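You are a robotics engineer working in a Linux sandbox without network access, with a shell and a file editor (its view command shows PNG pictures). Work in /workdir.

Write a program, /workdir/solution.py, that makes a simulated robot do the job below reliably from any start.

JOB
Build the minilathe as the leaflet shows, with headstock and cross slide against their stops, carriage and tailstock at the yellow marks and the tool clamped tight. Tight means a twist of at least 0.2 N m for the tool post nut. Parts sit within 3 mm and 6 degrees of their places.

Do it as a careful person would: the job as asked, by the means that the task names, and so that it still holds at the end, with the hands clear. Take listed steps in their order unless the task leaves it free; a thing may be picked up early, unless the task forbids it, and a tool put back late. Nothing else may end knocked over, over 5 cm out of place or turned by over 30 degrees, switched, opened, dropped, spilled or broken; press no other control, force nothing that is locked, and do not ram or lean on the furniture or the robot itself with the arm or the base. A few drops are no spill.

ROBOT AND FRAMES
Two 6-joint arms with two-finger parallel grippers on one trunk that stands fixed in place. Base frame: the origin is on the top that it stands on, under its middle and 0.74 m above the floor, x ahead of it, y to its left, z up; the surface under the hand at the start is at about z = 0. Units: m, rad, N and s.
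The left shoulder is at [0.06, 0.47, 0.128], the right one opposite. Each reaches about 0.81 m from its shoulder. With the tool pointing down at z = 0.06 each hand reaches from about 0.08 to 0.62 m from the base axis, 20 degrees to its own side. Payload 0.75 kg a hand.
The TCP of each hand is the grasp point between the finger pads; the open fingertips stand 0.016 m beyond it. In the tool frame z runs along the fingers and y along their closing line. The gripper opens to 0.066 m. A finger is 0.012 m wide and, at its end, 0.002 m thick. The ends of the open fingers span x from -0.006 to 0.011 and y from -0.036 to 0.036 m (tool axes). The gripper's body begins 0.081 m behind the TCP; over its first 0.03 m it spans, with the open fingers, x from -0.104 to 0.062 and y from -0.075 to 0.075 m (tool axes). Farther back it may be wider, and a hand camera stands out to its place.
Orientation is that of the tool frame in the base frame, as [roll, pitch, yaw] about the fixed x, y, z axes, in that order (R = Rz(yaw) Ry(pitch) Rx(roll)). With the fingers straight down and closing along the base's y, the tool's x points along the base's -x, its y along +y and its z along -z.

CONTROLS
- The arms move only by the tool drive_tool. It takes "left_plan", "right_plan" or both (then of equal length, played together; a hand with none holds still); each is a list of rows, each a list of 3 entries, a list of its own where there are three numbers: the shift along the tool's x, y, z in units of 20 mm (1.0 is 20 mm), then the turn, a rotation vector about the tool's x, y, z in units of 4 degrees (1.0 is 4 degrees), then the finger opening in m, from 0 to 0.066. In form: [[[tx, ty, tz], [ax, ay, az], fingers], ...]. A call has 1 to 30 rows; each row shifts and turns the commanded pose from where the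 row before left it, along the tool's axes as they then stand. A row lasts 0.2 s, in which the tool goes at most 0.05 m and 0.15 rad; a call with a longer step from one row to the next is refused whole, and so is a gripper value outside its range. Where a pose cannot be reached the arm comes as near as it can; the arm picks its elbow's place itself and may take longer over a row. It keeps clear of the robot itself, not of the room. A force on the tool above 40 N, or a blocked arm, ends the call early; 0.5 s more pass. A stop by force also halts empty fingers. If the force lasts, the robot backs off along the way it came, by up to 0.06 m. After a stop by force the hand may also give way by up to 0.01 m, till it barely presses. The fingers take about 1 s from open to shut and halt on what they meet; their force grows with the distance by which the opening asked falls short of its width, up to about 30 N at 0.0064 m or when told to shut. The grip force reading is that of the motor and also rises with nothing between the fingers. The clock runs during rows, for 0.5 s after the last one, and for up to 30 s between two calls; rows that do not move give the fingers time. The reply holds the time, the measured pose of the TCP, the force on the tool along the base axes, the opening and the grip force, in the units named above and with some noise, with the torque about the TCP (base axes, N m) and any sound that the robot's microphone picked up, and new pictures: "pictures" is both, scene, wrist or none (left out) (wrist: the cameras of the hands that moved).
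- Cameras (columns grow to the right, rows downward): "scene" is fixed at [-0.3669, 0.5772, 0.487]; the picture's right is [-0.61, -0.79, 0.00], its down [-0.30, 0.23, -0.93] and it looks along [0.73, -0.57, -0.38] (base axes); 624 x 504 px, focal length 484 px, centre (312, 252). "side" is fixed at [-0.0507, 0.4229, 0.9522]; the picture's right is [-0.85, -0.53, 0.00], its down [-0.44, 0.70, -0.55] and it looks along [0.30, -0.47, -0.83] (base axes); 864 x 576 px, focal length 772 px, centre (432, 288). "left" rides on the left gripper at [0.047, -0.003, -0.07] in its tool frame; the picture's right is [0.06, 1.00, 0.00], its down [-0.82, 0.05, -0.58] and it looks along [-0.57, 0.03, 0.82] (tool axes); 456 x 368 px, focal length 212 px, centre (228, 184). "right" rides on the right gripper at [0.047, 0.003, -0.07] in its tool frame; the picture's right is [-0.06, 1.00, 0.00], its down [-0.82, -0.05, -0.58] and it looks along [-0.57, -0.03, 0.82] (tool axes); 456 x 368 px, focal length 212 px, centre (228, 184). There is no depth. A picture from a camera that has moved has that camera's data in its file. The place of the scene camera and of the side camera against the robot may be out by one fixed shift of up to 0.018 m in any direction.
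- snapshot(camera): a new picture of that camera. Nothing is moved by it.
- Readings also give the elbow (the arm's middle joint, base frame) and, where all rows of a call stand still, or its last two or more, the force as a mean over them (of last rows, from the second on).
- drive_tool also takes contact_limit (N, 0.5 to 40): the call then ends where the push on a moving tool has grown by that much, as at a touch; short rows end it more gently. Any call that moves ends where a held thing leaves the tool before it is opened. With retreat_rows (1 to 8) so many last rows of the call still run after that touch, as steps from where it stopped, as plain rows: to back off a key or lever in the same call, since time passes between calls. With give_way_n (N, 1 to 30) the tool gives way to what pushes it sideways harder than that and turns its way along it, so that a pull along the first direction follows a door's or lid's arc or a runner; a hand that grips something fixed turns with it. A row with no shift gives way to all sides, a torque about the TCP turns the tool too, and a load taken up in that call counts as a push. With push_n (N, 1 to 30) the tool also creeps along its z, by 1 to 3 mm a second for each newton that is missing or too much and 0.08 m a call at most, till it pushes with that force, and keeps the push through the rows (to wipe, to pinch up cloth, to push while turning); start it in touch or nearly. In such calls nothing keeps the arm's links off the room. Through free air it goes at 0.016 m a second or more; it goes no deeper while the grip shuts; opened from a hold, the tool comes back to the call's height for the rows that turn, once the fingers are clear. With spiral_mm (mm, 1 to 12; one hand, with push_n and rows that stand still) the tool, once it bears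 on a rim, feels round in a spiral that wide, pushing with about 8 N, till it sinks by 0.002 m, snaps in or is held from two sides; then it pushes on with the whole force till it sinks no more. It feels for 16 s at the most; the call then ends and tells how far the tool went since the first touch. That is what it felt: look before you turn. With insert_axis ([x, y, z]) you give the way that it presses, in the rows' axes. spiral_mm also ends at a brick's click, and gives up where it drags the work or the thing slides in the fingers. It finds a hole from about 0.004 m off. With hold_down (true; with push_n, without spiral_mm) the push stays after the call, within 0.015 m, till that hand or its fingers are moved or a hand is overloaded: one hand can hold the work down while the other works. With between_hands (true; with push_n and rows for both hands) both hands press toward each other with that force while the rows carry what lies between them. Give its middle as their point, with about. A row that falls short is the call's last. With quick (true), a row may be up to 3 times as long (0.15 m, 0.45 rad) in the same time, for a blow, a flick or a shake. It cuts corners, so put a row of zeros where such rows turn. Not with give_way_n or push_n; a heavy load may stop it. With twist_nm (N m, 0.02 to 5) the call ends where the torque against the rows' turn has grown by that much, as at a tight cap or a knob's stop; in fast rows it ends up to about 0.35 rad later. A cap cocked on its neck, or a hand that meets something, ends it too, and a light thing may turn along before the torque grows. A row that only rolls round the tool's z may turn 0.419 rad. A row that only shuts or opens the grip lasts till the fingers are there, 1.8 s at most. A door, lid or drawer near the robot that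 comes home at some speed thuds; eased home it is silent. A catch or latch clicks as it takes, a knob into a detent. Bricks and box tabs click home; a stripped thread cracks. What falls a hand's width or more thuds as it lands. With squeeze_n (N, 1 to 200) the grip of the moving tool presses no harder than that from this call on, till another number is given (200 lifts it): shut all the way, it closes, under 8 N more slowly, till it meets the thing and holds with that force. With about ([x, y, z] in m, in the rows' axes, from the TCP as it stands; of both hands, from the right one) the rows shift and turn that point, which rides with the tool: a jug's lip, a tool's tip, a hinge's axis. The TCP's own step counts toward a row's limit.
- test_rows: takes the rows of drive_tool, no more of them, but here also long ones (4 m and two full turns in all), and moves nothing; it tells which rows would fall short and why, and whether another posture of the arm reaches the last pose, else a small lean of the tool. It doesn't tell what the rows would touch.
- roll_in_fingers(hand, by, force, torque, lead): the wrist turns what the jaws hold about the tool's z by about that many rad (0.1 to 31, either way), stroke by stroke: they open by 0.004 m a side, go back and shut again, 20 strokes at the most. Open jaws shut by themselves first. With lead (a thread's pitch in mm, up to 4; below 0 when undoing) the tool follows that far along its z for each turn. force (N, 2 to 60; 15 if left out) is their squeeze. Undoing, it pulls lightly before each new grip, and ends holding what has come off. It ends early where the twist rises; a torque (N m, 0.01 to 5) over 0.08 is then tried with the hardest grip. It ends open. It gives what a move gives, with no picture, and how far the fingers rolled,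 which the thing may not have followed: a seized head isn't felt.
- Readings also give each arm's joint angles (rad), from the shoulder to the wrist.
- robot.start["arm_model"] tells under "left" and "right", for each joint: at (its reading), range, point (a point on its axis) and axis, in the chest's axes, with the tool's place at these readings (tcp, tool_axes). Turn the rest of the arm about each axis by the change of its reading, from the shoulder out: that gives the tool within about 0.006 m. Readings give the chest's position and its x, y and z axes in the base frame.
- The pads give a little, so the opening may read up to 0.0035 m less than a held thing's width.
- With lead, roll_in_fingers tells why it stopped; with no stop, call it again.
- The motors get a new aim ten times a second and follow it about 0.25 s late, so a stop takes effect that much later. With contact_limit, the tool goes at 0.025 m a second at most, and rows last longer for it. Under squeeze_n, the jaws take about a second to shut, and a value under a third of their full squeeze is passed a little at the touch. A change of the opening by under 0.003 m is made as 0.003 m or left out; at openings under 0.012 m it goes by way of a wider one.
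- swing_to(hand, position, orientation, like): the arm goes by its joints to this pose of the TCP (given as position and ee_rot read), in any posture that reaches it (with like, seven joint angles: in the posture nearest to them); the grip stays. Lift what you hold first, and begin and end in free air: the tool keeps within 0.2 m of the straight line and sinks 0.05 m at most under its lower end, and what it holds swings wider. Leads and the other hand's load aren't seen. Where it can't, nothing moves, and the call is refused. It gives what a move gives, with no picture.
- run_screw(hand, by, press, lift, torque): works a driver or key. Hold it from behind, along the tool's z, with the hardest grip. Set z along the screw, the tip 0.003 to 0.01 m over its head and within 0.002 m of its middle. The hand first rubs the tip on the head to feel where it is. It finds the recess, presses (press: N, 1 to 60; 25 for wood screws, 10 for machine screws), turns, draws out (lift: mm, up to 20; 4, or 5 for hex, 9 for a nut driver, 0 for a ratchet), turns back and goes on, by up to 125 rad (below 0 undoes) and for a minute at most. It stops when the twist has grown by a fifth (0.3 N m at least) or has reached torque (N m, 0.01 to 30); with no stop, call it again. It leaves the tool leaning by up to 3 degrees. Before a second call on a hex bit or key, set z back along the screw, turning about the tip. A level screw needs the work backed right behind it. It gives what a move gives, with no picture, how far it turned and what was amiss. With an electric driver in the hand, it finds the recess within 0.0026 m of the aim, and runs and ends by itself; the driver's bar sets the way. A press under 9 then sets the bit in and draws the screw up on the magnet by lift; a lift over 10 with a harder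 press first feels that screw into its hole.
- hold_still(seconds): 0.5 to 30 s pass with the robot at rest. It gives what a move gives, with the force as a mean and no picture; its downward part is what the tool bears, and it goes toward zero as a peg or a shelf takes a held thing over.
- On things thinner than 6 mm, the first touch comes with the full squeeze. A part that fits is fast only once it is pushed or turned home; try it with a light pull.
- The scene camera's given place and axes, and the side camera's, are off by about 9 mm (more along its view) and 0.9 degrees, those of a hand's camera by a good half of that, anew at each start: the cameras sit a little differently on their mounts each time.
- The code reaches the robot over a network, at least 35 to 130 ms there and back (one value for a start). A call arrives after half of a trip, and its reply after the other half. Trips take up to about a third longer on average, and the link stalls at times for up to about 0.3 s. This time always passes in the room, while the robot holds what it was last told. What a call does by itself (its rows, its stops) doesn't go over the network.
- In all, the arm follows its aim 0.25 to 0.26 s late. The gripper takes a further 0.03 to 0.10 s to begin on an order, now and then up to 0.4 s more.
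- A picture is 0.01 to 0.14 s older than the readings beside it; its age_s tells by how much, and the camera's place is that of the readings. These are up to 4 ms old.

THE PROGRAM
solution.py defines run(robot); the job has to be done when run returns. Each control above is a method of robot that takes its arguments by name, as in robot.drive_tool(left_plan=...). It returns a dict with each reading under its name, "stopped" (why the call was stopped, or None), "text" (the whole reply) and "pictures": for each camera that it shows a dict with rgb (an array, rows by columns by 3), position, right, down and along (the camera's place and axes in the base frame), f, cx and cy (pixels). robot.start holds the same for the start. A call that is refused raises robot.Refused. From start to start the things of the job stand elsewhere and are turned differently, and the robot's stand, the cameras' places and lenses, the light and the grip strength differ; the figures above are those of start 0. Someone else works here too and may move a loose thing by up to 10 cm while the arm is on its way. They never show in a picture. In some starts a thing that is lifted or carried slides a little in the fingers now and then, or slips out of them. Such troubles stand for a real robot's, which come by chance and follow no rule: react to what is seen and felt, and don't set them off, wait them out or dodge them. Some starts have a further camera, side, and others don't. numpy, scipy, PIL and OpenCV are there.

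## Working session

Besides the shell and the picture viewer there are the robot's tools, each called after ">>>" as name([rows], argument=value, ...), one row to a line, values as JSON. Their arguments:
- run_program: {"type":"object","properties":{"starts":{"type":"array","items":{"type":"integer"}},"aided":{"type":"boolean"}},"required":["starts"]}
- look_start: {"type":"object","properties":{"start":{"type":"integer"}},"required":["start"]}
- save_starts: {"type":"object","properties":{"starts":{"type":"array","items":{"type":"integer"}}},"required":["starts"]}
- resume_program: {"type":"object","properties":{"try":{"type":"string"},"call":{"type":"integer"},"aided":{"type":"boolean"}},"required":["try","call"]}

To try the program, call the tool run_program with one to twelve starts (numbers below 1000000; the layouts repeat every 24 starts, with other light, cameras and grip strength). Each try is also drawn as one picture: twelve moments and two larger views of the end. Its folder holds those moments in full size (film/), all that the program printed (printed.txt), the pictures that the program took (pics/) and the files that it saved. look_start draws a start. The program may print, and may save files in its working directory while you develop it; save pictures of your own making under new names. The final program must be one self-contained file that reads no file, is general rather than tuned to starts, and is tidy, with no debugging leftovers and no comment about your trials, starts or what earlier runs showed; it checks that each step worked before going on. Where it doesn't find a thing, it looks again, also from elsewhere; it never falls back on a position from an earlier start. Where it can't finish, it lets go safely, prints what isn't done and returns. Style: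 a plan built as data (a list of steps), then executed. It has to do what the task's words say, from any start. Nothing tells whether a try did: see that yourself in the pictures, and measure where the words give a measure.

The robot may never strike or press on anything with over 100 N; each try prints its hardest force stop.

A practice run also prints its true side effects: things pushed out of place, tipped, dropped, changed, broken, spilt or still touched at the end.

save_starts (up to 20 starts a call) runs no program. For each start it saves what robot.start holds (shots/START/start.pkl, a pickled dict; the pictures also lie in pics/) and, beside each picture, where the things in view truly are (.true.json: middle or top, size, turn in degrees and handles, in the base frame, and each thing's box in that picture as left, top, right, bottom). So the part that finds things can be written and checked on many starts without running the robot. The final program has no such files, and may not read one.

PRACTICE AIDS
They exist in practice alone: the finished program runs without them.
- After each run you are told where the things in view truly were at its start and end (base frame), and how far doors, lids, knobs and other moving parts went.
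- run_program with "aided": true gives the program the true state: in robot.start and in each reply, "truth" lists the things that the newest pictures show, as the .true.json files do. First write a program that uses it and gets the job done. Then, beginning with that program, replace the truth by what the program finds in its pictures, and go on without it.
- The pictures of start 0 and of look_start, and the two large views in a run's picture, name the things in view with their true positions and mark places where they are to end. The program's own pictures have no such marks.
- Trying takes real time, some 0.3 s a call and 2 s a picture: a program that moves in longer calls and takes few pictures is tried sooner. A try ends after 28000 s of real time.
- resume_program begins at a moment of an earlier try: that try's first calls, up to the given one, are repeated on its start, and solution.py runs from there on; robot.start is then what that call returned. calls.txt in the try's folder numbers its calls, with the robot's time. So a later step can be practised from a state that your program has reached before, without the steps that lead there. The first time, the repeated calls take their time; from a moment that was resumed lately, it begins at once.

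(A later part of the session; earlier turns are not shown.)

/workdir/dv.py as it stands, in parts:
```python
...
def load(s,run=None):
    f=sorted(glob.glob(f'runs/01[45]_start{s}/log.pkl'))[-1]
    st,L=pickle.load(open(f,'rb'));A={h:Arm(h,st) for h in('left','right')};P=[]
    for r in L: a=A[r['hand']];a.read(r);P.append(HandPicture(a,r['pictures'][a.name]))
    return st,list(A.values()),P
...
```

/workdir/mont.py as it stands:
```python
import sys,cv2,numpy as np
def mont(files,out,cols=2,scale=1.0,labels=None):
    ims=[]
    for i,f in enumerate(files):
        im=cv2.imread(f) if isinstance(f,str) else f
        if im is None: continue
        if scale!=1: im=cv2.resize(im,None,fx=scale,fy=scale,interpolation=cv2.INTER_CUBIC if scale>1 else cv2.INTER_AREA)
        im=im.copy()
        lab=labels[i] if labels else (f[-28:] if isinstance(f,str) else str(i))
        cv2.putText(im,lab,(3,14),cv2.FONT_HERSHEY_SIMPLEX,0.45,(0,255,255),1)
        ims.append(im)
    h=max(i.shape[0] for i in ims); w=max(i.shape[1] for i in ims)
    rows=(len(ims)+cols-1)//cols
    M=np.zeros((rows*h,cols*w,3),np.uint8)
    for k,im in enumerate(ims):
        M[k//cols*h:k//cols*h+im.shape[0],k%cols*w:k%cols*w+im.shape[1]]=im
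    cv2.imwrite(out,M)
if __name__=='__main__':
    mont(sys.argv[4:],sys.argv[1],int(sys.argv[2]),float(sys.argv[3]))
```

```bash
cd /workdir && cat src/f_find.py; cat lv.py
```

```text
from src.e_calib import *  # dev


# ---------------------------------------------------------------- finding shapes by their colours

LOOK_LOW, LOOK_STEP, LOOK_LEVELS = np.array([-3.2, -4, -4.4]), 0.16, (29, 56, 52)
OUTSIDE = len(MATERIALS)
PATTERNED = MATERIAL["unknown"], MATERIAL["paper"], MATERIAL["label"]
RANDOM = np.random.default_rng(0)


def look_table():
    """Log likelihood of each kind of pixel under each material, and lastly under the best of the parts' materials."""
    looks = np.moveaxis(np.indices(LOOK_LEVELS), 0, -1).reshape(-1, 3) * LOOK_STEP + LOOK_LOW
    rows = [np.add.outer(np.log([1 - busy, busy]),
                         -np.log(spread).sum() - 3 * np.log1p((((looks - mean) / spread) ** 2).sum(1) / 3)).ravel()
            for _, mean, spread, busy in MATERIALS.values()]
    return np.maximum(np.array(rows + [np.max(rows[MATERIAL["metal"]:], 0)], np.float32), -4)


LOOKS = look_table()


def pixel_kinds(picture):
    """For each pixel, its column in LOOKS."""
    light = np.log(cv2.GaussianBlur(picture.rgb / picture.arm.white, (0, 0), 0.65) + 0.04)
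    red, green, blue = cv2.split(light)
    grey = (red + green + blue) / 3
    looks = (grey, np.arcsinh(10 * (red - green)), np.arcsinh(10 * (blue - green)))
    levels = [np.rint((look - low) / LOOK_STEP).astype(np.int32) for look, low in zip(looks, LOOK_LOW)]
    soft = cv2.GaussianBlur(light, (0, 0), 0.5)
    slope = np.sqrt((cv2.Sobel(soft, -1, 1, 0) ** 2 + cv2.Sobel(soft, -1, 0, 1) ** 2).mean(2)) / 8
    smooth = slope < 0.016 + 0.004 * np.exp(-grey)
    _, areas, stats, _ = cv2.connectedComponentsWithStats(smooth.astype(np.uint8), connectivity=4)
    large = (stats[:, 4] > (55 * picture.f / picture.T[2, 3]) ** 2)[areas] & smooth
    busy = cv2.dilate(large.astype(np.uint8), np.ones((3, 3))) == 0
    return np.ravel_multi_index([busy, *levels], (2, *LOOK_LEVELS), mode="clip").astype(np.int32)


def even_points(count):
    """Points in the unit square of which any first few are evenly spread."""
    return (0.5 + np.outer(np.arange(count), (0.7548776662, 0.5698402910))) % 1


def sphere_points(count):
    height, angle = 1 - (2 * np.arange(count) + 1) / count, np.arange(count) * 2.399963
    return np.c_[np.sqrt(1 - height ** 2)[:, None] * np.c_[np.cos(angle), np.sin(angle)], height]


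VIEWS = sphere_points(120)


@cache
def templates(shape, count=256):
    """For each of VIEWS: points spread over what is seen of a shape and round it, their materials, and their area."""
    rim, distance = np.clip(0.3 * shape.radius, 5, 16), 300 + 3 * shape.radius
    points, materials, areas = [], [], []
    for view in VIEWS:
        axes = np.linalg.svd(view[None])[2][1:]
        flat = (shape.corners - shape.centre) @ axes.T
        low, size = 1.1 * flat.min(0) - rim, 1.1 * np.ptp(flat, axis=0) + 2 * rim
        places = low + size * even_points(2 * count)
        eye, rays = shape.centre + distance * view, unit(places @ axes - distance * view)
        reach, _, material = shape.cast(eye, rays)
        hit = np.isfinite(reach)
        if not hit.any():
            reach[0], hit[0] = distance, True
        apart, nearest = cKDTree(places[hit]).query(places)
        used = np.flatnonzero(hit | ((apart > 0.4 * rim) & (apart < 1.2 * rim)))
        chosen = np.resize(used, count)
        points.append(eye + rays[chosen] * reach[hit][nearest[chosen], None])
        materials.append(np.where(hit, material, OUTSIDE)[chosen])
        areas.append(size.prod() * len(used) / len(places))
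    return np.array(points, np.float32), np.array(materials), np.array(areas)


@dataclass(eq=False)
class Find:
    thing: Thing
    evidence: float
    support: float

    def __lt__(self, other):
        return self.evidence < other.evidence


class Search:
    """Looks in pictures for what the known things leave unexplained."""

    def __init__(self, pictures, known):
        self.pictures, self.known = pictures, []
        self.kinds = np.array([pixel_kinds(p) for p in pictures])
        self.explained = LOOKS[[MATERIAL["table"], MATERIAL["unknown"]]].max(0)[self.kinds]
        self.depth = np.array([p.usable * np.float32(1e4) for p in pictures])
        self.cameras = np.array([p.T for p in pictures])
        self.lenses = np.array([np.r_[np.c_[p.f * np.eye(2), p.centre + 0.5], [Z]] @ inv(p.T)[:3] for p in pictures])
        for thing in known:
            self.explain(thing)

    def explain(self, thing):
        self.known.append(thing)
        for n, picture in enumerate(self.pictures):
            pixels, depth = picture.project(apply(thing.T, thing.shape.corners))
            limit = self.kinds.shape[:0:-1]
            (left, top), (right, bottom) = np.clip([pixels.min(0) - 7, pixels.max(0) + 8], 0, limit).astype(int) // 2 * 2
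            if right == left or bottom == top or depth.max() < 0:
                continue
            window = np.s_[n, top:bottom, left:right]
            grid = np.dstack(np.meshgrid(np.arange(left, right, 2), np.arange(top, bottom, 2))) + 0.5
            rays, T = picture.rays(grid.reshape(-1, 2)), inv(thing.T)
            reach, _, material = thing.shape.cast(apply(T, picture.T[:3, 3]), rays @ T[:3, :3].T)
            depth, material = (a.reshape(grid.shape[:2]).repeat(2, 0).repeat(2, 1) for a in (reach * (rays @ picture.T[:3, 2]), material))
            front = depth < self.depth[window]
            shaded = cv2.dilate(front.astype(np.uint8), np.ones((15, 15))) > 0
            table = LOOKS[MATERIAL["table"]][self.kinds[window][shaded] % np.prod(LOOK_LEVELS)]
            self.explained[window][shaded] = np.maximum(self.explained[window][shaded], table - 0.5)
            self.depth[window][front], self.explained[window][front] = depth[front], -3
            for m in np.unique(material[front]):
                near = cv2.dilate((front & (material == m)).astype(np.uint8), np.ones((5, 5))) > 0
                likelihood = 9 if m in PATTERNED else LOOKS[m][self.kinds[window][near]] + 1
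                self.explained[window][near] = np.maximum(self.explained[window][near], likelihood)

    def gains(self, view, image, materials):
        """By how much materials at points, given as homogeneous pixels, would explain a picture better; and if it shows them."""
        height, width = self.kinds.shape[1:]
        depth = np.maximum(image[..., 2], 1)
        at = (np.clip(image[..., 1] / depth, 0, height - 1).astype(np.int32) * width
              + np.clip(image[..., 0] / depth, 0, width - 1).astype(np.int32))
        shown = (depth < self.depth[view].take(at) + 8) & (depth > 20)
        gain = LOOKS.take(materials * LOOKS.shape[1] + self.kinds[view].take(at)) - self.explained[view].take(at)
        return np.clip(gain, -2.5, 2.5) * shown, shown

    def views_of(self, spot, count):
        """The numbers of the pictures that show a spot best."""
        around = np.c_[spot + 25 * VIEWS[::10], np.ones(12)]
        worth = [self.gains(n, around @ lens.T, 0)[1].mean() ** 2 / max(lens[2] @ np.r_[spot, 1], 1) for n, lens in enumerate(self.lenses)]
        return [n for n in np.argsort(worth)[::-1][:count] if worth[n] > 0]

    def score(self, shape, poses, views, count=64):
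        """How much better a shape at each of the poses would explain the pictures, in pixels."""
        points, materials, areas = templates(shape)
        total, centres = np.zeros(len(poses)), apply(poses, shape.centre)
        for view in views:
            toward = ((self.cameras[view, :3, 3] - centres)[:, None] @ poses[:, :3, :3])[:, 0]
            side = (toward @ VIEWS.T).argmax(1)
            lens = (self.lenses[view] @ poses).astype(np.float32)
            material = materials[side, :count]
            gain = self.gains(view, points[side, :count] @ transposed(lens[..., :3]) + lens[:, None, :, 3], material)[0]
            gain = np.where(material == OUTSIDE, -0.6 * np.maximum(gain, 0), gain)
            total += gain.mean(1) * areas[side] * (self.pictures[view].f / norm(toward)) ** 2
        return total

    def climb(self, shape, poses, views, spread, kept=8, rounds=12, brood=20):
        """Improves the best few different poses by trial and error. Returns them, best first, and their scores."""
        def rate(trials, count):
            lowest = (trials[:, 2, :3] @ shape.corners[::3].T).min(1) + trials[:, 2, 3]
            score = self.score(shape, trials, views, count)
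            return score - np.abs(score) * (np.maximum(-2 - lowest, 0) + np.maximum(lowest - 26, 0)) / 20

        poses = distinct(shape, poses[np.argsort(-rate(poses, 32))[:40 * kept]], kept) @ pose(shape.centre)
        weights = np.log(brood / 4 + 0.5) - np.log(np.arange(1, brood // 4 + 1))
        for size in np.geomspace(1, 0.15, rounds):
            steps = RANDOM.normal(size=(len(poses), brood // 2, 6)) * spread * size
            steps = np.concatenate([steps, -steps], 1)
            scores = rate(nudge(poses[:, None], steps).reshape(-1, 4, 4) @ pose(-shape.centre), 64).reshape(-1, brood)
            best = np.take_along_axis(steps, np.argsort(-scores)[:, :len(weights), None], 1)
            poses = nudge(poses, weights @ best / weights.sum())
        poses = poses @ pose(-shape.centre)
        scores = rate(poses, 256)
        return poses[np.argsort(-scores)], np.sort(scores)[::-1]

    def spots(self, low, high, count):
        """The places between two corners where the pictures agree that something unexplained lies."""
        grid = np.stack(np.meshgrid(np.arange(low[0], high[0], 5), np.arange(low[1], high[1], 5), (7, 19, 33), [1]), -1)[..., 0, :]
        total, seen = np.sum([self.gains(n, (grid @ lens.T).astype(np.float32), OUTSIDE) for n, lens in enumerate(self.lenses)], 0)
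        heat = cv2.GaussianBlur((total - 2.5) / (seen + 1), (0, 0), 1.2)
        top = heat.max(2)
        rows, columns = np.nonzero((top == cv2.dilate(top, np.ones((9, 9)))) & (top > -1.6))
        best = np.argsort(-top[rows, columns])[:count]
        rows, columns = rows[best], columns[best]
        return grid[rows, columns, heat[rows, columns].argmax(1), :3].astype(float)

    def polish(self, name, T, views, widths=(2, 1.2, 0.8), spread=six(5, 10)):
        """A thing fitted to its edges from a rough pose, with the evidence for it."""
        shape = SHAPES[name]
        thing = Thing(name, shape, T)
        near = [t for t in self.known if t.shape.distance(apply(inv(t.T), [thing.middle])) < shape.radius + 60]
        found = fit(thing, [self.pictures[n] for n in views], near, widths, np.diag(spread))
        length, borne = np.sum([(e.length, e.length * e.support()) for e in found] + [(5, 0)], 0)
        evidence = self.score(shape, thing.T[None], views, 256)[0] / 10 + 3 * (borne - 0.45 * length)
        doubt = 0.04 * np.clip(np.abs(clearance(near, apply(thing.T, shape.corners)).min()) - 2, 0, 10) + 0.03 * (thing.T[2, 2] < 0.8)
        return Find(thing, evidence - abs(evidence) * doubt, borne / length)


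def distinct(shape, poses, count, apart=0.35):
    """The first few poses that differ from one another."""
    probes = apply(poses, shape.centre + shape.radius * np.array([Z, -Z] if shape.round else [X, Y, Z, -X, -Y, -Z]))
    chosen, free = [], np.ones(len(poses), bool)
    while free.any() and len(chosen) < count:
        chosen.append(free.argmax())
        free &= norm(probes - probes[chosen[-1]]).mean(1) > apart * shape.radius
    return poses[chosen]


def level_poses(xs, ys, yaws):
    return np.array([shift(x, y) for x, y in product(xs, ys)])[:, None] @ turn(Z, yaws)


def find_room(search):
    """Places the room by where the table's colour gives way to the walls', ahead and to the right."""
    def wall(points):
        points = np.insert(points, [2, 2], (0, 1), -1)
        gains = sum(search.gains(n, points @ lens.T, MATERIAL["wall"])[0] for n, lens in enumerate(search.lenses))
        return np.cumsum(gains.sum(1)).argmin()

    out, along = np.arange(500, 850, 2.0), np.linspace(200, 560, 60)
    grid = np.stack(np.meshgrid(out, along, indexing="ij"), -1)
    return Thing("room", ROOM, shift(out[wall(grid * (1, -1))], -out[wall(grid[..., ::-1] * (1, -1))]))


def find_fixture(search, name, xs, ys, yaw):
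    """Finds something large that stands level, within ranges of place and turn."""
    shape, views = SHAPES[name], range(len(search.pictures))
    poses = level_poses(np.arange(*xs, 20), np.arange(*ys, 20), np.arange(-yaw, yaw + 1, min(yaw, 12))).reshape(-1, 4, 4)
    best = search.climb(shape, poses, views, six((10, 10, 0), (0, 0, min(yaw / 3, 5))), kept=3)[0][0]
    trials = [best @ twin for twin in (shift(), turn(Z, 180) if yaw == 180 else shift(0, 25), shift(0, -25))]
    return max(search.polish(name, T, views, (8, 5, 3, 1.5), six((20, 20, 0.01), (0.01, 0.01, 3))) for T in trials)


SIDE_UP = [turn(X, degrees) for degrees in (0, 90, 180, 270)] + [turn(Y, 90), turn(Y, -90)]
BOX_TURNS = np.array([turn(Z, degrees) @ up for up in SIDE_UP for degrees in (0, 90, 180, 270)])


def resting_poses(shape, spot, ground, count=600):
    """Poses in which a part might lie at a spot: upright, on any other side, or propped up."""
    sides = BOX_TURNS[RANDOM.integers(24, size=count) % RANDOM.choice((4, 24), count)]
    lean = RANDOM.normal(size=(count, 3)) * RANDOM.choice((0, 16 * DEG), (count, 1))
    poses = pose(R=rot(lean)) @ turn(Z, RANDOM.uniform(0, 90, count)) @ sides @ pose(-shape.centre)
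    lowest = apply(poses, shape.corners[::3])[..., 2].min(1)
    aside = RANDOM.normal(size=(count, 2)) * shape.radius / 2.5 * RANDOM.random((count, 1))
    return moved(poses, np.c_[spot[:2] + aside, ground + RANDOM.uniform(-1, 8, count) - lowest])


def improve(search, name, body, views, rounds=4):
    """The likeliest pose of a part whose body fills about the same room as at a given pose, whichever way round."""
    shape, best = SHAPES[name], Find(None, -np.inf, 0)
    for attempt in range(rounds):
        twins = body @ BOX_TURNS @ pose(-shape.body)
        trials = list(distinct(shape, twins[np.argsort(-search.score(shape, twins, views, 128))], 8))
        if attempt:
            shaken = stepped(body, RANDOM.normal(size=(10, 6)) * six(5, 0 if shape.round else 18)) @ pose(-shape.body)
            trials = trials[:4] + list(shaken)
        finds = sorted(search.polish(name, T, views[:4], (4, 2, 1.2)) for T in trials)
        before, best = best, max(best, *(search.polish(name, find.thing.T, views) for find in finds[-3:]))
        body = best.thing.T @ pose(shape.body)
        if best.support > CLEAR_SUPPORT or (attempt and best.evidence < 1.03 * before.evidence):
            break
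    return best


def identify(search, spot, names):
    """The parts that might lie at a spot, each in its likeliest pose."""
    views = search.views_of(spot, 8)
    ground = min(200 - cast(search.known, np.r_[spot[:2], 200], -Z[None])[0][0], 12)
    poses = {name: resting_poses(SHAPES[name], spot, ground) for name in names}
    scores = {name: search.score(SHAPES[name], poses[name][:300], views[:5], 32).max() for name in names}
    best = Find(None, -np.inf, 0)
    for attempt in range(3):
        for name in sorted(names, key=scores.get, reverse=True)[:3]:
            shape = SHAPES[name]
            trials = resting_poses(shape, spot, ground, 1500) if attempt else poses[name]
            if scores[name] >= min(0.5 * max(scores.values()), *sorted(scores.values())[-1:]):
                climbed = search.climb(shape, trials, views, six(2 + shape.radius / 8, 12))[0]
                best = max(best, *(search.polish(name, T, views, (3, 1.6, 0.9)) for T in distinct(shape, climbed, 2)))
        if best.support > CLEAR_SUPPORT or best.evidence < LEAST_EVIDENCE:
            break
    finds = rivals(search, best.thing, names, views) if best.evidence > 0 else []
    DEBUG.append((spot, {f.thing.name: round(f.evidence) for f in [best] + finds}))  # dev
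    return [find for find in finds if find.evidence > LEAST_EVIDENCE]


def rivals(search, thing, names, views):
    """The best pose of a roughly placed thing, and of each named part that looks like it."""
    finds = [improve(search, thing.name, thing.T @ pose(thing.shape.body), views)]
    for name in sorted(set(names) & set(LOOK_ALIKE) - {thing.name}) if thing.name in LOOK_ALIKE else ():
        best = max(finds).thing
        finds.append(improve(search, name, best.T @ pose(best.shape.body), views, 1 if max(finds).support > CLEAR_SUPPORT else 3))
    return finds


def share_out(places, names):
    """Given the finds at each of several places, gives each named part the place that makes most sense in all."""
    table = [[max((f for f in finds if f.thing.name == name), default=Find(None, 0, 0)) for finds in places] for name in names]
    rows, columns = linear_sum_assignment([[find.evidence for find in row] for row in table], maximize=True)
    return [table[row][column] for row, column in zip(rows, columns) if table[row][column].thing]


def find_parts(search, names, spots):
    """Goes through the spots till each named part has been seen clearly. Returns the finds at each place."""
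    places, wanted = [], set(names)
    for spot in spots:
        if wanted and clearance([max(finds).thing for finds in places], spot[None], False) > 14:
            finds = identify(search, spot, sorted(wanted | (set(names) & set(LOOK_ALIKE) if wanted & set(LOOK_ALIKE) else set())))
            if finds:
                places.append(finds)
                search.explain(max(finds).thing)
                seen = [find.thing.name for find in share_out(places, names) if find.support > FAIR_SUPPORT]
                wanted = {name for name in names if seen.count(name) < names.count(name)}
    return places


LEAST_EVIDENCE, FAIR_SUPPORT, CLEAR_SUPPORT = 60, 0.55, 0.72
LOOK_ALIKE = ("headstock", "tailstock", "motor")
DEBUG = []  # dev
# log viewer: lv.py RUN n n n ... [-S scale] [-c cols] [-z zoom] [-raw]
import sys,pickle
from src.j_rig import *
from mont import mont
np.set_printoptions(precision=2,suppress=True,linewidth=170)
def entries(run):
    L={}
    with open(f'runs/{run}/log.pkl','rb') as f:
        while True:
            try: e=pickle.load(f)
            except EOFError: return L
            L[e['n']]=e
def arm_of(run,e):
    a=Arm(e['arm'],pickle.load(open(f'runs/{run}/start.pkl','rb')));a.calibration,a.mount,a.q,a.width=e['calibration'],e['mount'],e['q'],e['width'];a.white=e['white'][e['arm']];return a
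def picture(run,e):
    a=arm_of(run,e)
    p=HandPicture(a,dict(rgb=cv2.imdecode(e['jpg'],1),f=e['f'],cx=228,cy=184,right=X,down=Y,along=Z,position=X));p.T=e['T'];p.mask_fingers();return p
def things(e):
    return [Thing(n,SHAPES[n],T) for n,T,c,s in e['things'] if n in SHAPES]
def draw(p,things,S=2,zoom=1,raw=False,centre=(228,184)):
    im=cv2.resize((255*(p.rgb[...,::-1]/255)**0.65).astype(np.uint8),None,fx=S,fy=S,interpolation=cv2.INTER_CUBIC)
    vis=[t for t in things if p.may_show(t)]
    for t in ([] if raw else vis):
        if t.name=='leaflet': continue
        e=Edges(p,t,vis,3,spacing=2)
        if not len(e): continue
        d,w=e.match(e.now()[1],0.7)
        for u,ww in zip(e.pixels,w/e.trust): cv2.circle(im,tuple(np.rint((u+0.5)*S-0.5).astype(int).tolist()),int(S>2.5),(0,255,0) if ww>0.35 else (255,0,255),-1)
    h,w=(np.array(im.shape[:2])/zoom/2).astype(int);cx,cy=(np.array(centre)*S).astype(int);cx=int(np.clip(cx,w,im.shape[1]-w));cy=int(np.clip(cy,h,im.shape[0]-h))
    return im[cy-h:cy+h,cx-w:cx+w][::-1,::-1].copy()
def sheet(ims,cols,out='v/a.png'):
    ims=ims+[0*ims[0]]*(-len(ims)%cols)
    cv2.imwrite(out,np.vstack([np.hstack(ims[i:i+cols]) for i in range(0,len(ims),cols)]))
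if __name__=='__main__':
    a=sys.argv[2:];opt=lambda k,d:(float(a.pop(a.index(k)+1)),a.remove(k))[0] if k in a else d
    S,cols,zoom=opt('-S',1.5),int(opt('-c',2)),opt('-z',1);cy=opt('-y',184)
    run=sys.argv[1];L=entries(run);ims=[]
    for n in a:
        e=L[int(n.rstrip('r'))-1];im=draw(picture(run,e),things(e),S,zoom,n.endswith('r'),(228,cy));cv2.putText(im,f"{n} {e['tag']}",(4,14),0,.45,(0,255,255));ims.append(im)
    sheet(ims,cols)
```

```bash
cd /workdir && ls -la --time-style=full-iso runs/026_start*/notes.txt runs/026_start*/start.pkl | awk '{print $7,$9}'; sed -n 420,440p runs/026_start3/notes.txt | cut -c1-170; python3 - <<'E'
import pickle
L=[]
with open('runs/026_start3/log.pkl','rb') as f:
    while True:
        try: e=pickle.load(f)
        except EOFError: break
        if e['n']<560: L.append(e)
        else: break
with open('runs/026_start3/log.pkl','wb') as f:
    for e in L: pickle.dump(e,f)
E
OMP_NUM_THREADS=1 python3 lv.py 026_start3 516 528 535 560 -S 1.5; ls runs/026_start3/film runs/026_start3/pics | head -30; du -sh runs/026_start3
```

```text
00:37:19.646530301 runs/026_start1/notes.txt
23:42:56.668169179 runs/026_start1/start.pkl
00:22:35.550570004 runs/026_start2/notes.txt
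23:43:16.799266174 runs/026_start2/start.pkl
07:29:35.057419461 runs/026_start3/notes.txt
23:42:57.398448756 runs/026_start3/start.pkl
00:04:12.462619543 runs/026_start6/notes.txt
23:42:55.837184617 runs/026_start6/start.pkl
23:51:01.282655074 runs/026_start8/notes.txt
23:43:17.960205658 runs/026_start8/start.pkl
00:01:59.962625493 runs/026_start9/notes.txt
23:42:55.842553767 runs/026_start9/start.pkl
  1566 c654 p514     push 1.5 -> -0.2 [-0.32 -0.    0.32] 0.3 0 bias [-0.19 -0.    0.32] onto [0.03 0.01 0.  ] 0.92/266 0.94/193
  1574 c659 p517   released -0.2 [-0.05 -0.    0.18] 0.4 0.93/243
  1574 c659 p517 STEP stop
  1574 c659 p517  plan stop right cost 6.9 drop 0 w 46 tilt 30 60
  1579 c661 p518   standoff right [ 2.79 -1.12  2.6   1.85  1.07 -0.75] 0.89/118
  1586 c666 p522   gripped [-0.44  0.04  0.09 -0.02  0.34 -0.15] 0.92/135 width 45.4 45.6
  1589 c668 p524   lifted [ 2.03  0.2   0.55  0.12 -0.09  0.37] 0.98/106 trim [-0.01  0.04 -0.07  0.14 -0.12 -0.25]
  1589 c668 p524  plan stop right cost 3.6 drop 0 w 45 tilt 30 60
  1594 c669 p525   brought [-0.68 -0.42  1.13  0.1  -0.07  0.11] 0.96/97 slip [ 0.03 -0.01  0.13  0.05  0.02  0.03]
  1596 c670 p526     line 16.6 [-1.41  0.   -0.  ] 0.5 0.91/103 0.85/249
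  1598 c671 p527     line 5.9 [-0.59 -0.51 -0.  ] 0.1 0.88/102 0.67/266
  1599 c672 p528     line 2.6 [-0.4  -0.54 -0.  ] 0.4 0.86/103 0.63/264
  1600 c673 p529     push 4.1 -> 12.0 [1.43 0.87 0.  ] 0.5 0 bias [0. 0. 0.] onto [-0.05 -0.02 -0.  ] 0.85/103 0.65/269
  1602 c674 p530     push 3.5 -> 12.0 [1.58 0.89 0.  ] 0.8 0 bias [0. 0. 0.] onto [-0.12 -0.03 -0.  ] 0.85/103 0.65/268
  1603 c675 p531     push 3.5 -> 12.0 [1.66 0.88 0.  ] 0.8 0 bias [0. 0. 0.] onto [-0.15 -0.01 -0.  ] 0.85/103 0.64/270
  1604 c676 p532     push 3.5 -> 12.0 [1.75 0.83 0.  ] 0.9 0 bias [0. 0. 0.] onto [-0.19 -0.01 -0.  ] 0.85/103 0.66/271
  1606 c677 p533     push 3.5 -> 12.0 [1.81 0.86 0.  ] 0.9 0 bias [0. 0. 0.] onto [-0.23 -0.04 -0.  ] 0.85/103 0.65/270
  1607 c678 p534     push 3.5 -> 12.0 [1.88 0.83 0.  ] 0.9 0 bias [0. 0. 0.] onto [-0.25 -0.02 -0.  ] 0.85/103 0.64/270
  1609 c679 p535     push 3.5 -> 12.0 [1.92 0.83 0.  ] 0.9 0 bias [0. 0. 0.] onto [-0.29 -0.03 -0.  ] 0.86/103 0.64/269
  1610 c680 p536     push 3.5 -> 12.0 [1.96 0.84 0.  ] 1.0 0 bias [0. 0. 0.] onto [-0.33 -0.04 -0.  ] 0.85/103 0.64/269
  1611 c681 p537     push 3.5 -> 11.9 [2.04 0.81 0.  ] 0.9 0 bias [0. 0. 0.] onto [-0.35 -0.01 -0.  ] 0.86/103 0.65/269
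runs/026_start3/film:
00_0s.png
01_127s.png
02_419s.png
03_987s.png
04_1503s.png
05_2274s.png
06_3435s.png
07_4220s.png
08_5183s.png
09_6366s.png
10_7819s.png
11_9235s.png

runs/026_start3/pics:
000_left.json
000_left.png
000_right.json
000_right.png
000_scene.json
000_scene.png
000_side.json
000_side.png
005_right.json
005_right.png
007_right.json
007_right.png
009_right.json
009_right.png
010_right.json
1.4G	runs/026_start3
```

View /workdir/v/a.png

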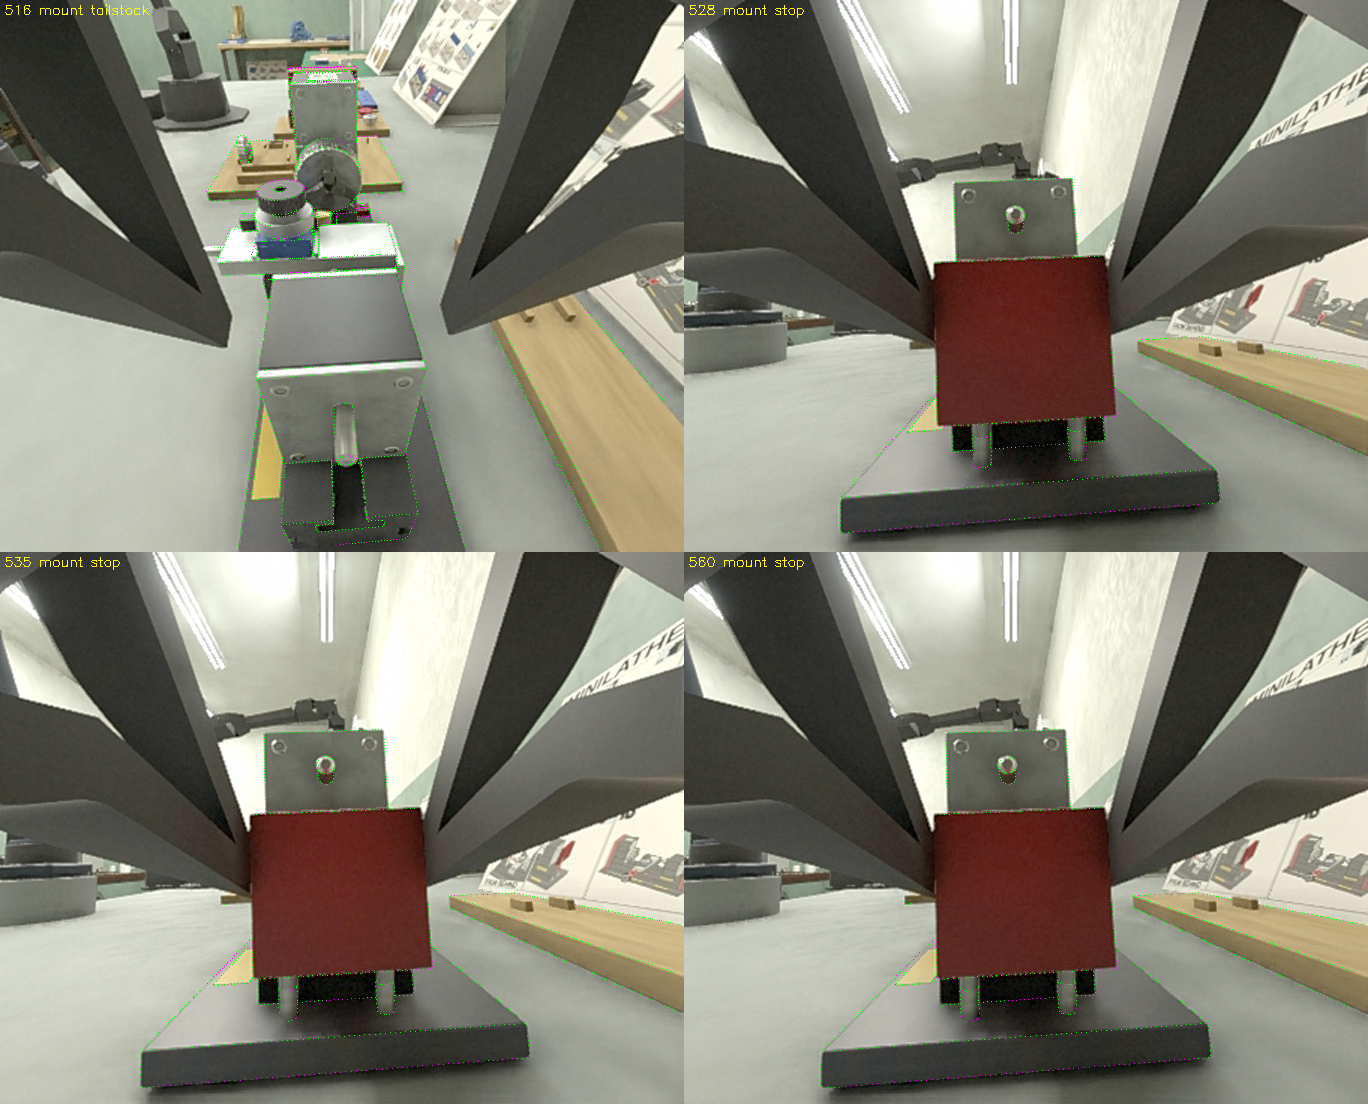

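```bash
cd /workdir && rm -rf runs/026_start3/pics; for r in runs/0[01]*_start*/pics; do :; done; head -14 runs/026_start3/notes.txt | cut -c1-260; OMP_NUM_THREADS=1 python3 lv.py 026_start3 518r 520r 524r 525r -S 1.5; grep -n "close" runs/026_start{1,6,9}/notes.txt | grep -E "stock" | cut -c1-230; sed -n 368,380p runs/026_start2/notes.txt | cut -c1-330; sed -n 8,12p runs/026_start8/notes.txt | cut -c1-330
```

```text
   131 c34 p28 missing ['headstock', 'motor', 'carriage', 'slide', 'post', 'ring', 'nut', 'tailstock', 'stop']
   131 c34 p28 rough [[('post', 1296, 0.85)], [('headstock', 4104, 0.86), ('motor', 1984, 0.76), ('tailstock', 2656, 0.63)], [('motor', 2847, 0.87), ('headstock', 890, 0.71), ('tailstock', 737, 0.63)], [('nut', 692, 0.93)], [('carriage', 3292, 0.87)], [('slide
   176 c37 p31 close post [447.73  16.17   5.75] 6 [('post', 2849, 0.82)]
   192 c40 p34 close slide [196.68  45.32  37.14] 6 [('slide', 2869, 0.83)]
   212 c44 p37 close motor [445.88 132.53  27.34] 6 [('motor', 5959, 0.85), ('headstock', 1441, 0.57), ('tailstock', 1310, 0.42)]
   241 c49 p40 close stop [ 424.62 -632.55   11.88] 6 [('stop', -115, 0.15), ('stop', 3025, 0.64)]
   264 c52 p43 close tailstock [ 547.8  -565.15   28.75] 6 [('tailstock', 2305, 0.79), ('headstock', 902, 0.74), ('motor', -626, 0.45)]
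   285 c55 p46 close carriage [ 340.67 -475.14   28.61] 6 [('carriage', 4032, 0.79)]
   305 c58 p49 close headstock [ 471.9  -454.86   37.47] 6 [('headstock', 6545, 0.8), ('motor', 2869, 0.5), ('tailstock', 4551, 0.58)]
   334 c62 p52 close nut [180.01 -65.23   6.17] 6 [('nut', 1769, 0.91)]
   361 c66 p55 close ring [236.82 -58.91   3.81] 6 [('ring', 1405, 0.87)]
   361 c66 p55 STEP headstock
   361 c66 p55  plan headstock right cost 2.4 stop 0 w 45 tilt 1 0
   374 c69 p56   standoff right [-0.3  -0.54  1.85 -0.1  -0.64  0.09] 0.92/330
runs/026_start1/notes.txt:4:   203 c42 p34 close motor [466.49  49.17  20.16] 6 [('motor', 5136, 0.87), ('headstock', 1113, 0.46), ('tailstock', 1738, 0.46)]
runs/026_start1/notes.txt:7:   258 c51 p42 close tailstock [ 509.77 -508.67   29.97] 6 [('tailstock', 4450, 0.75), ('headstock', 2675, 0.46), ('motor', 1296, 0.34)]
runs/026_start1/notes.txt:9:   307 c60 p48 close headstock [ 427.37 -350.77   36.82] 6 [('headstock', 6065, 0.77), ('motor', 2124, 0.64), ('tailstock', 3901, 0.58)]
runs/026_start6/notes.txt:4:   192 c40 p34 close motor [382.1  160.77  31.39] 6 [('motor', 5630, 0.92), ('headstock', 1340, 0.72), ('tailstock', 1221, 0.47)]
runs/026_start6/notes.txt:6:   237 c48 p38 close tailstock [ 455.57 -555.87   30.96] 6 [('tailstock', 3790, 0.78), ('headstock', 1490, 0.47), ('motor', 821, 0.41)]
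runs/026_start6/notes.txt:7:   264 c52 p41 close headstock [ 432.68 -420.38   36.56] 6 [('headstock', 4028, 0.82), ('motor', 1091, 0.57), ('tailstock', 2070, 0.48)]
runs/026_start9/notes.txt:4:   199 c41 p34 close motor [476.   145.26  27.44] 6 [('motor', 5026, 0.8), ('headstock', 1335, 0.62), ('tailstock', 1279, 0.35)]
runs/026_start9/notes.txt:6:   225 c45 p37 close tailstock [ 421.35 -595.96   21.06] 5 [('tailstock', 4352, 0.82), ('headstock', 2744, 0.75), ('motor', 768, 0.58)]
runs/026_start9/notes.txt:7:   246 c49 p40 close headstock [ 450.96 -461.5    35.91] 6 [('headstock', 5383, 0.72), ('motor', 1917, 0.66), ('tailstock', 3860, 0.53), ('headstock', 5396, 0.72), ('motor', 1921, 0.66), ('tailstock', 4
  1312 c558 p446     push 1.1 -> 0.7 [0.15 0.   0.19] 0.2 0 bias [0.17 0.   0.28] onto [-0.04 -0.05 -0.  ] 0.94/248 0.93/215
  1314 c559 p447     push 0.7 -> -0.2 [0.63 0.   0.4 ] 0.2 0 bias [0.35 0.   0.33] onto [-0.09 -0.11 -0.  ] 0.93/248 0.94/213
  1321 c564 p450   released -0.3 [0.36 0.   0.16] 0.2 0.92/228
  1321 c564 p450 STEP stop
  1321 c564 p450  plan stop right cost 4.1 drop 0 w 46 tilt 15 15
  1337 c567 p451   standoff right [ 0.46 -0.71 -0.36  0.36  0.33 -0.76] 0.98/97
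  1341 c570 p453 STOP None s body; short by 0.006 m and 0.0 rad) right joints allow a turn about the tool's z of: [0.349, 0.0] chest position: [0.0, 0.0001, 0.128] chest axes: [[1.0, 0.0, 0.0], [0.0, 1.0, 0.0], [0.0, 0.0, 1.0]]
stop: the right arm stopped short
  1343 c571 p454 STEP stop
  1343 c571 p454  plan stop right cost 4.2 drop 0 w 46 tilt 15 15
  1347 c574 p455   standoff right [-1.38  0.26 -0.64 -0.02  0.18  0.11] 0.98/98
  1349 c576 p456 STOP None s body; short by 0.004 m and 0.0 rad) right joints allow a turn about the tool's z of: [0.349, 0.0] chest position: [0.0, 0.0001, 0.128] chest axes: [[1.0, 0.0, 0.0], [0.0, 1.0, 0.0], [0.0, 0.0, 1.0]]
stop: the right arm stopped short
   271 c53 p43 close headstock [ 381.74 -495.03   49.44] 6 [('headstock', 4292, 0.73), ('motor', 1655, 0.52), ('tailstock', 2870, 0.52)]
   295 c57 p46 close ring [ 481.76 -465.42    2.68] 6 [('ring', 675, 0.82)]
   314 c60 p49 close carriage [ 296.13 -426.49   28.66] 6 [('carriage', 4384, 0.75)]
   320 c61 p49 STOP None 's body; short by 0.006 m and 0.017 rad) right joints allow a turn about the tool's z of: [0.0, 0.0] chest position: [-0.0, 0.0, 0.1281] chest axes: [[1.0, 0.0, 0.0], [0.0, 1.0, 0.0], [0.0, 0.0, 1.0]]
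Traceback (most recent call last):
```

View /workdir/v/a.png

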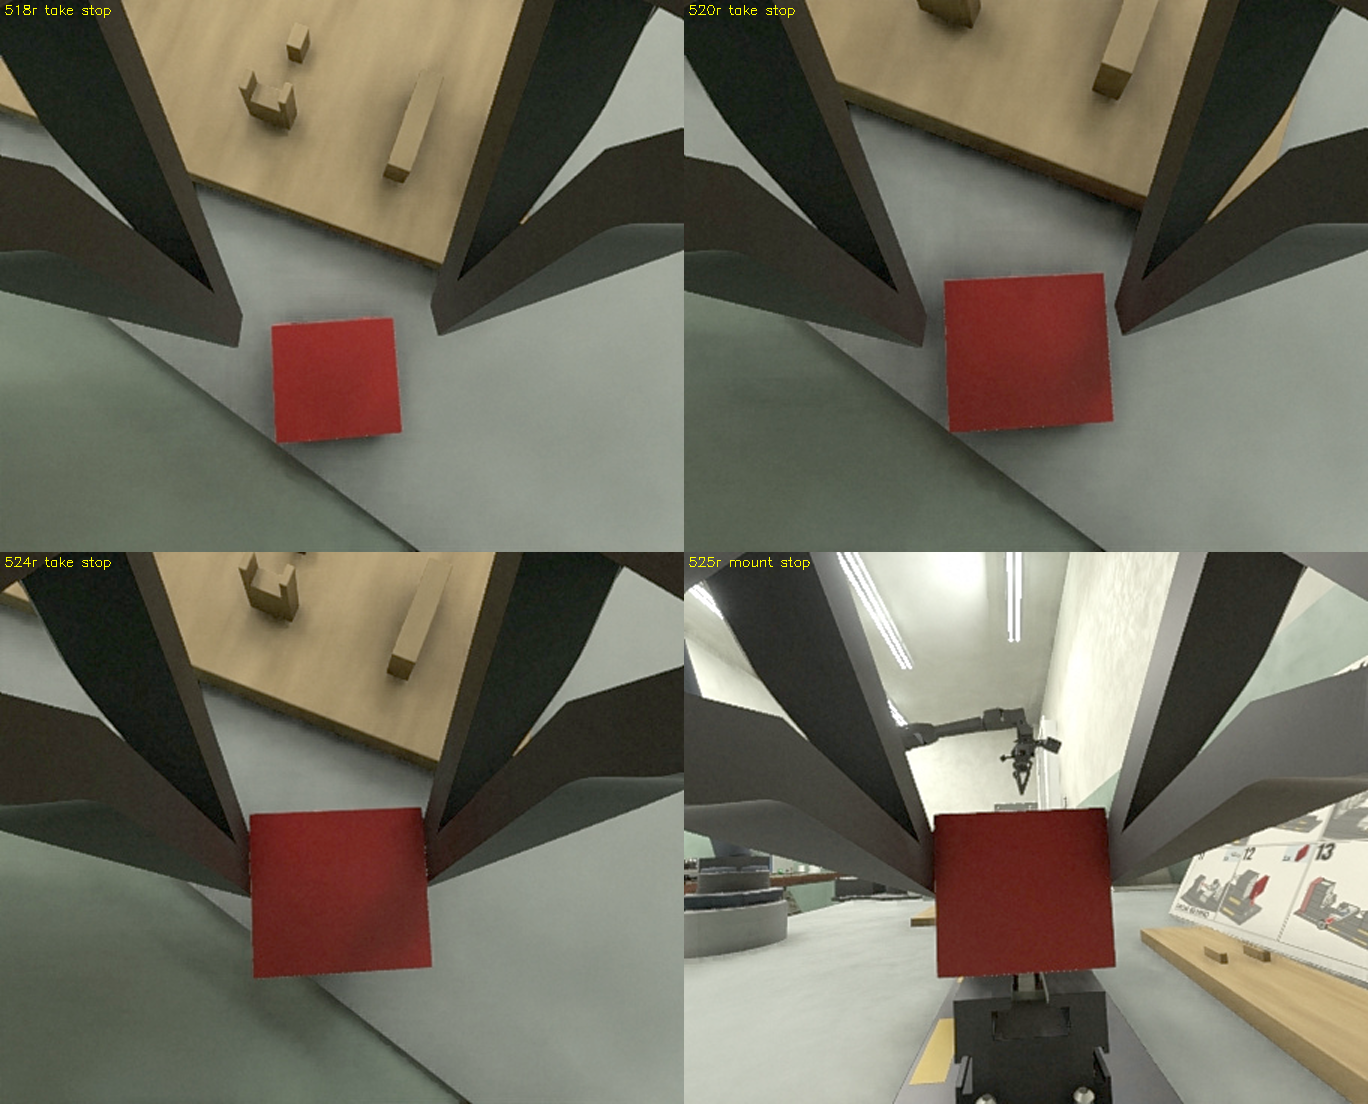

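```bash
cd /workdir && sed -n 60,231p src/a_geo.py; cat src/e_calib.py | sed -n 1,45p
```

```text
    T = np.zeros(np.broadcast_shapes(np.shape(at)[:-1], R.shape[:-2]) + (4, 4))
    T[..., :3, 3], T[..., :3, :3], T[..., 3, 3] = at, R, 1
    return T


def shift(x=0.0, y=0.0, z=0.0):
    return pose((x, y, z))


def turn(axis, degrees):
    return pose(R=rot(np.multiply.outer(degrees, axis * DEG)))


def inv(T):
    R = transposed(T[..., :3, :3])
    return pose(-(R @ T[..., :3, 3:])[..., 0], R)


def apply(T, points):
    """One point or several under one pose or several."""
    at = T[..., None, :3, 3] if np.ndim(points) > 1 else T[..., :3, 3]
    return np.asarray(points, float) @ transposed(T[..., :3, :3]) + at


def nudge(T, step):
    """T shifted and turned about its own origin by a 6-vector in base axes."""
    return pose(T[..., :3, 3] + step[..., :3], rot(step[..., 3:]) @ T[..., :3, :3])


def gap(A, B):
    """The nudge that takes A to B."""
    return np.concatenate([B[..., :3, 3] - A[..., :3, 3], rotvec(B[..., :3, :3] @ transposed(A[..., :3, :3]))], -1)


def moved(T, by):
    return pose(T[..., :3, 3] + by, T[..., :3, :3])


def six(length, degrees):
    """A 6-vector of lengths and angles."""
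    return np.r_[np.broadcast_to(length, 3), np.broadcast_to(degrees, 3) * DEG]


# ---------------------------------------------------------------- solids

# For each material: its usual colour; the mean and spread of its brightness, redness and blueness against the
# table's; and how often it lies outside the large smooth areas of a picture.
MATERIALS = {
    "unknown": ((120, 120, 120), (0, 0, 0), (1, 2, 2), 0.5),
    "table": ((135, 135, 135), (-0.12, 0, 0), (0.33, 0.18, 0.18), 0.04),
    "wall": ((85, 115, 90), (-0.5, -1.1, -1.0), (0.45, 0.3, 0.3), 0.3),
    "paper": ((190, 185, 170), (0.15, 0.35, -0.6), (0.4, 0.22, 0.28), 0.8),
    "finger": ((30, 30, 30), (-1.4, 0, 0), (0.5, 0.4, 0.4), 0.5),
    "wood": ((150, 112, 68), (-0.3, 1.5, -2.0), (0.4, 0.14, 0.17), 0.4),
    "metal": ((150, 150, 150), (-0.1, 0.25, -0.35), (0.45, 0.4, 0.5), 0.9),
    "black": ((42, 42, 46), (-1.1, 0.3, 0.25), (0.5, 0.35, 0.5), 0.85),
    "hole": ((15, 15, 15), (-1.8, 0.2, 0), (0.6, 0.6, 0.6), 0.9),
    "red": ((140, 22, 26), (-1.1, 3.3, -0.2), (0.5, 0.45, 0.7), 0.7),
    "blue": ((28, 68, 150), (-0.55, -2.1, 2.45), (0.45, 0.5, 0.35), 0.8),
    "yellow": ((200, 155, 35), (-0.35, 1.5, -2.9), (0.35, 0.2, 0.4), 0.9),
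    "brass": ((160, 125, 45), (-0.6, 1.45, -2.6), (0.5, 0.4, 0.4), 0.9),
    "label": ((195, 205, 185), (0.2, -0.3, -0.55), (0.4, 0.35, 0.4), 0.9),
}
MATERIAL = {name: index for index, name in enumerate(MATERIALS)}


class Solid:
    """A convex body between two polygons with equally many corners."""

    def __init__(self, material, first, second, smooth=False, edges=True):
        first, second = np.array(first, float), np.array(second, float)
        n = len(first)
        k = np.arange(n)
        after = (k + 1) % n
        self.material, self.smooth, self.edges = MATERIAL[material], smooth, edges
        self.corners = np.r_[first, second]
        self.centre = (self.corners.min(0) + self.corners.max(0)) / 2
        self.radius = norm(self.corners - self.centre).max()
        normals = np.r_[np.cross(second[after] - first, second - first[after]),
                        [np.cross(ring - ring[0], ring[after] - ring[0]).sum(0) for ring in (first, second)]]
        on_face = np.r_[(first + second + first[after] + second[after]) / 4, [first.mean(0), second.mean(0)]]
        outward = np.sign(((on_face - self.corners.mean(0)) * normals).sum(1))
        self.normals = unit(normals) * outward[:, None]
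        self.offsets = (self.corners @ self.normals.T).max(0)
        self.ends = np.r_[np.c_[k, after], np.c_[k, after] + n, np.c_[k, k + n]]
        self.sides = np.r_[np.c_[k, 0 * k + n], np.c_[k, 0 * k + n + 1], np.c_[k, (k - 1) % n]]
        self.outline_only = np.r_[np.zeros(2 * n, bool), np.full(n, smooth)]


def lift(axis, along, section):
    """3-D points of a section, given in the two other coordinates, at a place along an axis."""
    return np.insert(np.array(section, float), "xyz".index(axis), along, axis=1)


def rectangle(u, v):
    return [(u[0], v[0]), (u[1], v[0]), (u[1], v[1]), (u[0], v[1])]


def span(half):
    return (-half, half) if np.isscalar(half) else half


def taper(material, axis, along, first, second, **options):
    """A body along an axis from one rectangle to another; a lone number stands for a span about zero."""
    return Solid(material, *(lift(axis, a, rectangle(*map(span, r))) for a, r in zip(span(along), (first, second))),
                 **options)


def box(material, x, y, z, **options):
    return taper(material, "z", z, (x, y), (x, y), **options)


def rod(material, axis, along, radius, at=(0, 0), **options):
    """A cylinder, or with two radii a cone."""
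    radii = np.broadcast_to(radius, 2)
    n = 12 if radii.max() < 4.5 else 20 if radii.max() < 10 else 32
    angles = (np.arange(n) + 0.5) * 2 * np.pi / n
    circle = np.c_[np.cos(angles), np.sin(angles)] * (2 / 3 / np.cos(np.pi / n) + 1 / 3)
    return Solid(material, *(lift(axis, a, circle * r + at) for a, r in zip(span(along), radii)), smooth=True, **options)


class Shape:
    """A rigid thing made of convex solids, of which the first is its body."""

    def __init__(self, *solids):
        self.solids = solids
        self.corners = np.concatenate([s.corners for s in solids])
        self.low, self.high = self.corners.min(0), self.corners.max(0)
        self.centre = (self.low + self.high) / 2
        self.radius = norm(self.corners - self.centre).max()
        self.body, self.round = solids[0].centre, all(s.smooth for s in solids)
        self.normals = np.concatenate([s.normals for s in solids])
        self.offsets = np.concatenate([s.offsets for s in solids])
        self.first_face = np.cumsum([0] + [len(s.normals) for s in solids])[:-1]
        first_corner = np.cumsum([0] + [len(s.corners) for s in solids])
        drawn = [i for i, s in enumerate(solids) if s.edges] or [0]
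        ends = np.concatenate([solids[i].ends + first_corner[i] for i in drawn])
        along = self.corners[ends[:, 1]] - self.corners[ends[:, 0]]
        counts = np.ceil(norm(along) / 1.2).astype(int)
        edge = np.repeat(np.arange(len(ends)), counts)
        # Marks are points closely spaced along the edges, each with the piece of edge that it stands for.
        self.mark_ends = ends[edge]
        self.mark_share = np.concatenate([(np.arange(n) + 0.5) / n for n in counts])[:, None]
        self.marks = self.corners[ends[edge, 0]] + along[edge] * self.mark_share
        self.pieces = along[edge] / counts[edge, None]
        self.sides = np.concatenate([solids[i].sides + self.first_face[i] for i in drawn])[edge]
        self.outline_only = np.concatenate([solids[i].outline_only for i in drawn])[edge]

    def distance(self, points):
        """Lower bound of the distance of points from the surface; negative inside."""
        heights = points @ self.normals.T - self.offsets
        return np.maximum.reduceat(heights, self.first_face, axis=1).min(1)

    def cast(self, eye, rays):
        """For unit rays from one point: range, normal and material of the first hit."""
        reach = np.full(len(rays), np.inf)
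        normal = np.zeros((len(rays), 3))
        material = np.zeros(len(rays), int)
        for solid in self.solids:
            to_centre = solid.centre - eye
            near = np.flatnonzero(to_centre @ to_centre - (rays @ to_centre) ** 2 < solid.radius ** 2)
            if not near.size:
                continue
            slope = rays[near] @ solid.normals.T
            t = (solid.offsets - solid.normals @ eye) / np.where(slope == 0, 1e-12, slope)
            entering = np.where(slope < 0, t, -np.inf)
            face = entering.argmax(1)
            enter = entering[np.arange(len(near)), face]
            hit = (enter > 0) & (enter < np.where(slope >= 0, t, np.inf).min(1)) & (enter < reach[near])
            near = near[hit]
            reach[near], normal[near], material[near] = enter[hit], solid.normals[face[hit]], solid.material
        return reach, normal, material
from src.b_parts import *  # dev
from src.c_vis import *  # dev
from src.d_arm import *  # dev


# ---------------------------------------------------------------- calibration

class HandPicture(Picture):
    """A picture of a hand's camera, with the arm's readings at that moment."""

    def __init__(self, arm, data):
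        super().__init__(data)
        self.arm, self.q, self.width = arm, arm.q, arm.width
        self.T = arm.camera()

    @cached_property
    def sway(self):
        """How the camera shifts and turns along its own axes with each of the arm's errors."""
        steps = np.diag(CALIBRATION_SPREAD * 1e-3)
        changes = inv(self.arm.camera(self.q)) @ self.arm.camera(self.q, self.arm.calibration + steps)
        return gap(np.eye(4), changes).T / np.diag(steps)

    def mask_fingers(self, margin=3):
        camera, self.T = self.T, self.arm.eye()
        self.usable[3:-3, 3:-3] = 1
        for solid in fingers(self.width):
            hull = cv2.convexHull(np.clip(self.project(solid.corners)[0], -3000, 3000).astype(np.int32))
            cv2.fillConvexPoly(self.usable, hull, 0)
            cv2.polylines(self.usable, [hull], True, 0, 2 * margin + 1)
        self.T = camera


def find_mount(arm, pictures):
    """Places a camera on its hand by the outline of the fingers, which stays dark in all its pictures."""
    view = copy(pictures[-1])
    view.rgb = np.percentile([p.rgb for p in pictures], 75, axis=0).astype(np.uint8)
    hand = Thing("hand", Shape(*fingers(view.width)), arm.tool(view.q))
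    for width in (10, 10, 7, 5, 3, 2, 1, 1):
        view.T = arm.camera(view.q)
        edges = Edges(view, hand, [hand], 3 * width)
        _, offsets, slopes = edges.now()
        away, weight = edges.match(offsets, width)
        J, weight = -slopes @ hand.T[:3, :3], weight * edges.step.any(1)
        arm.mount = moved(arm.mount, np.linalg.solve(J.T * weight @ J + 0.1 * np.eye(3), J.T @ (weight * away)))
```

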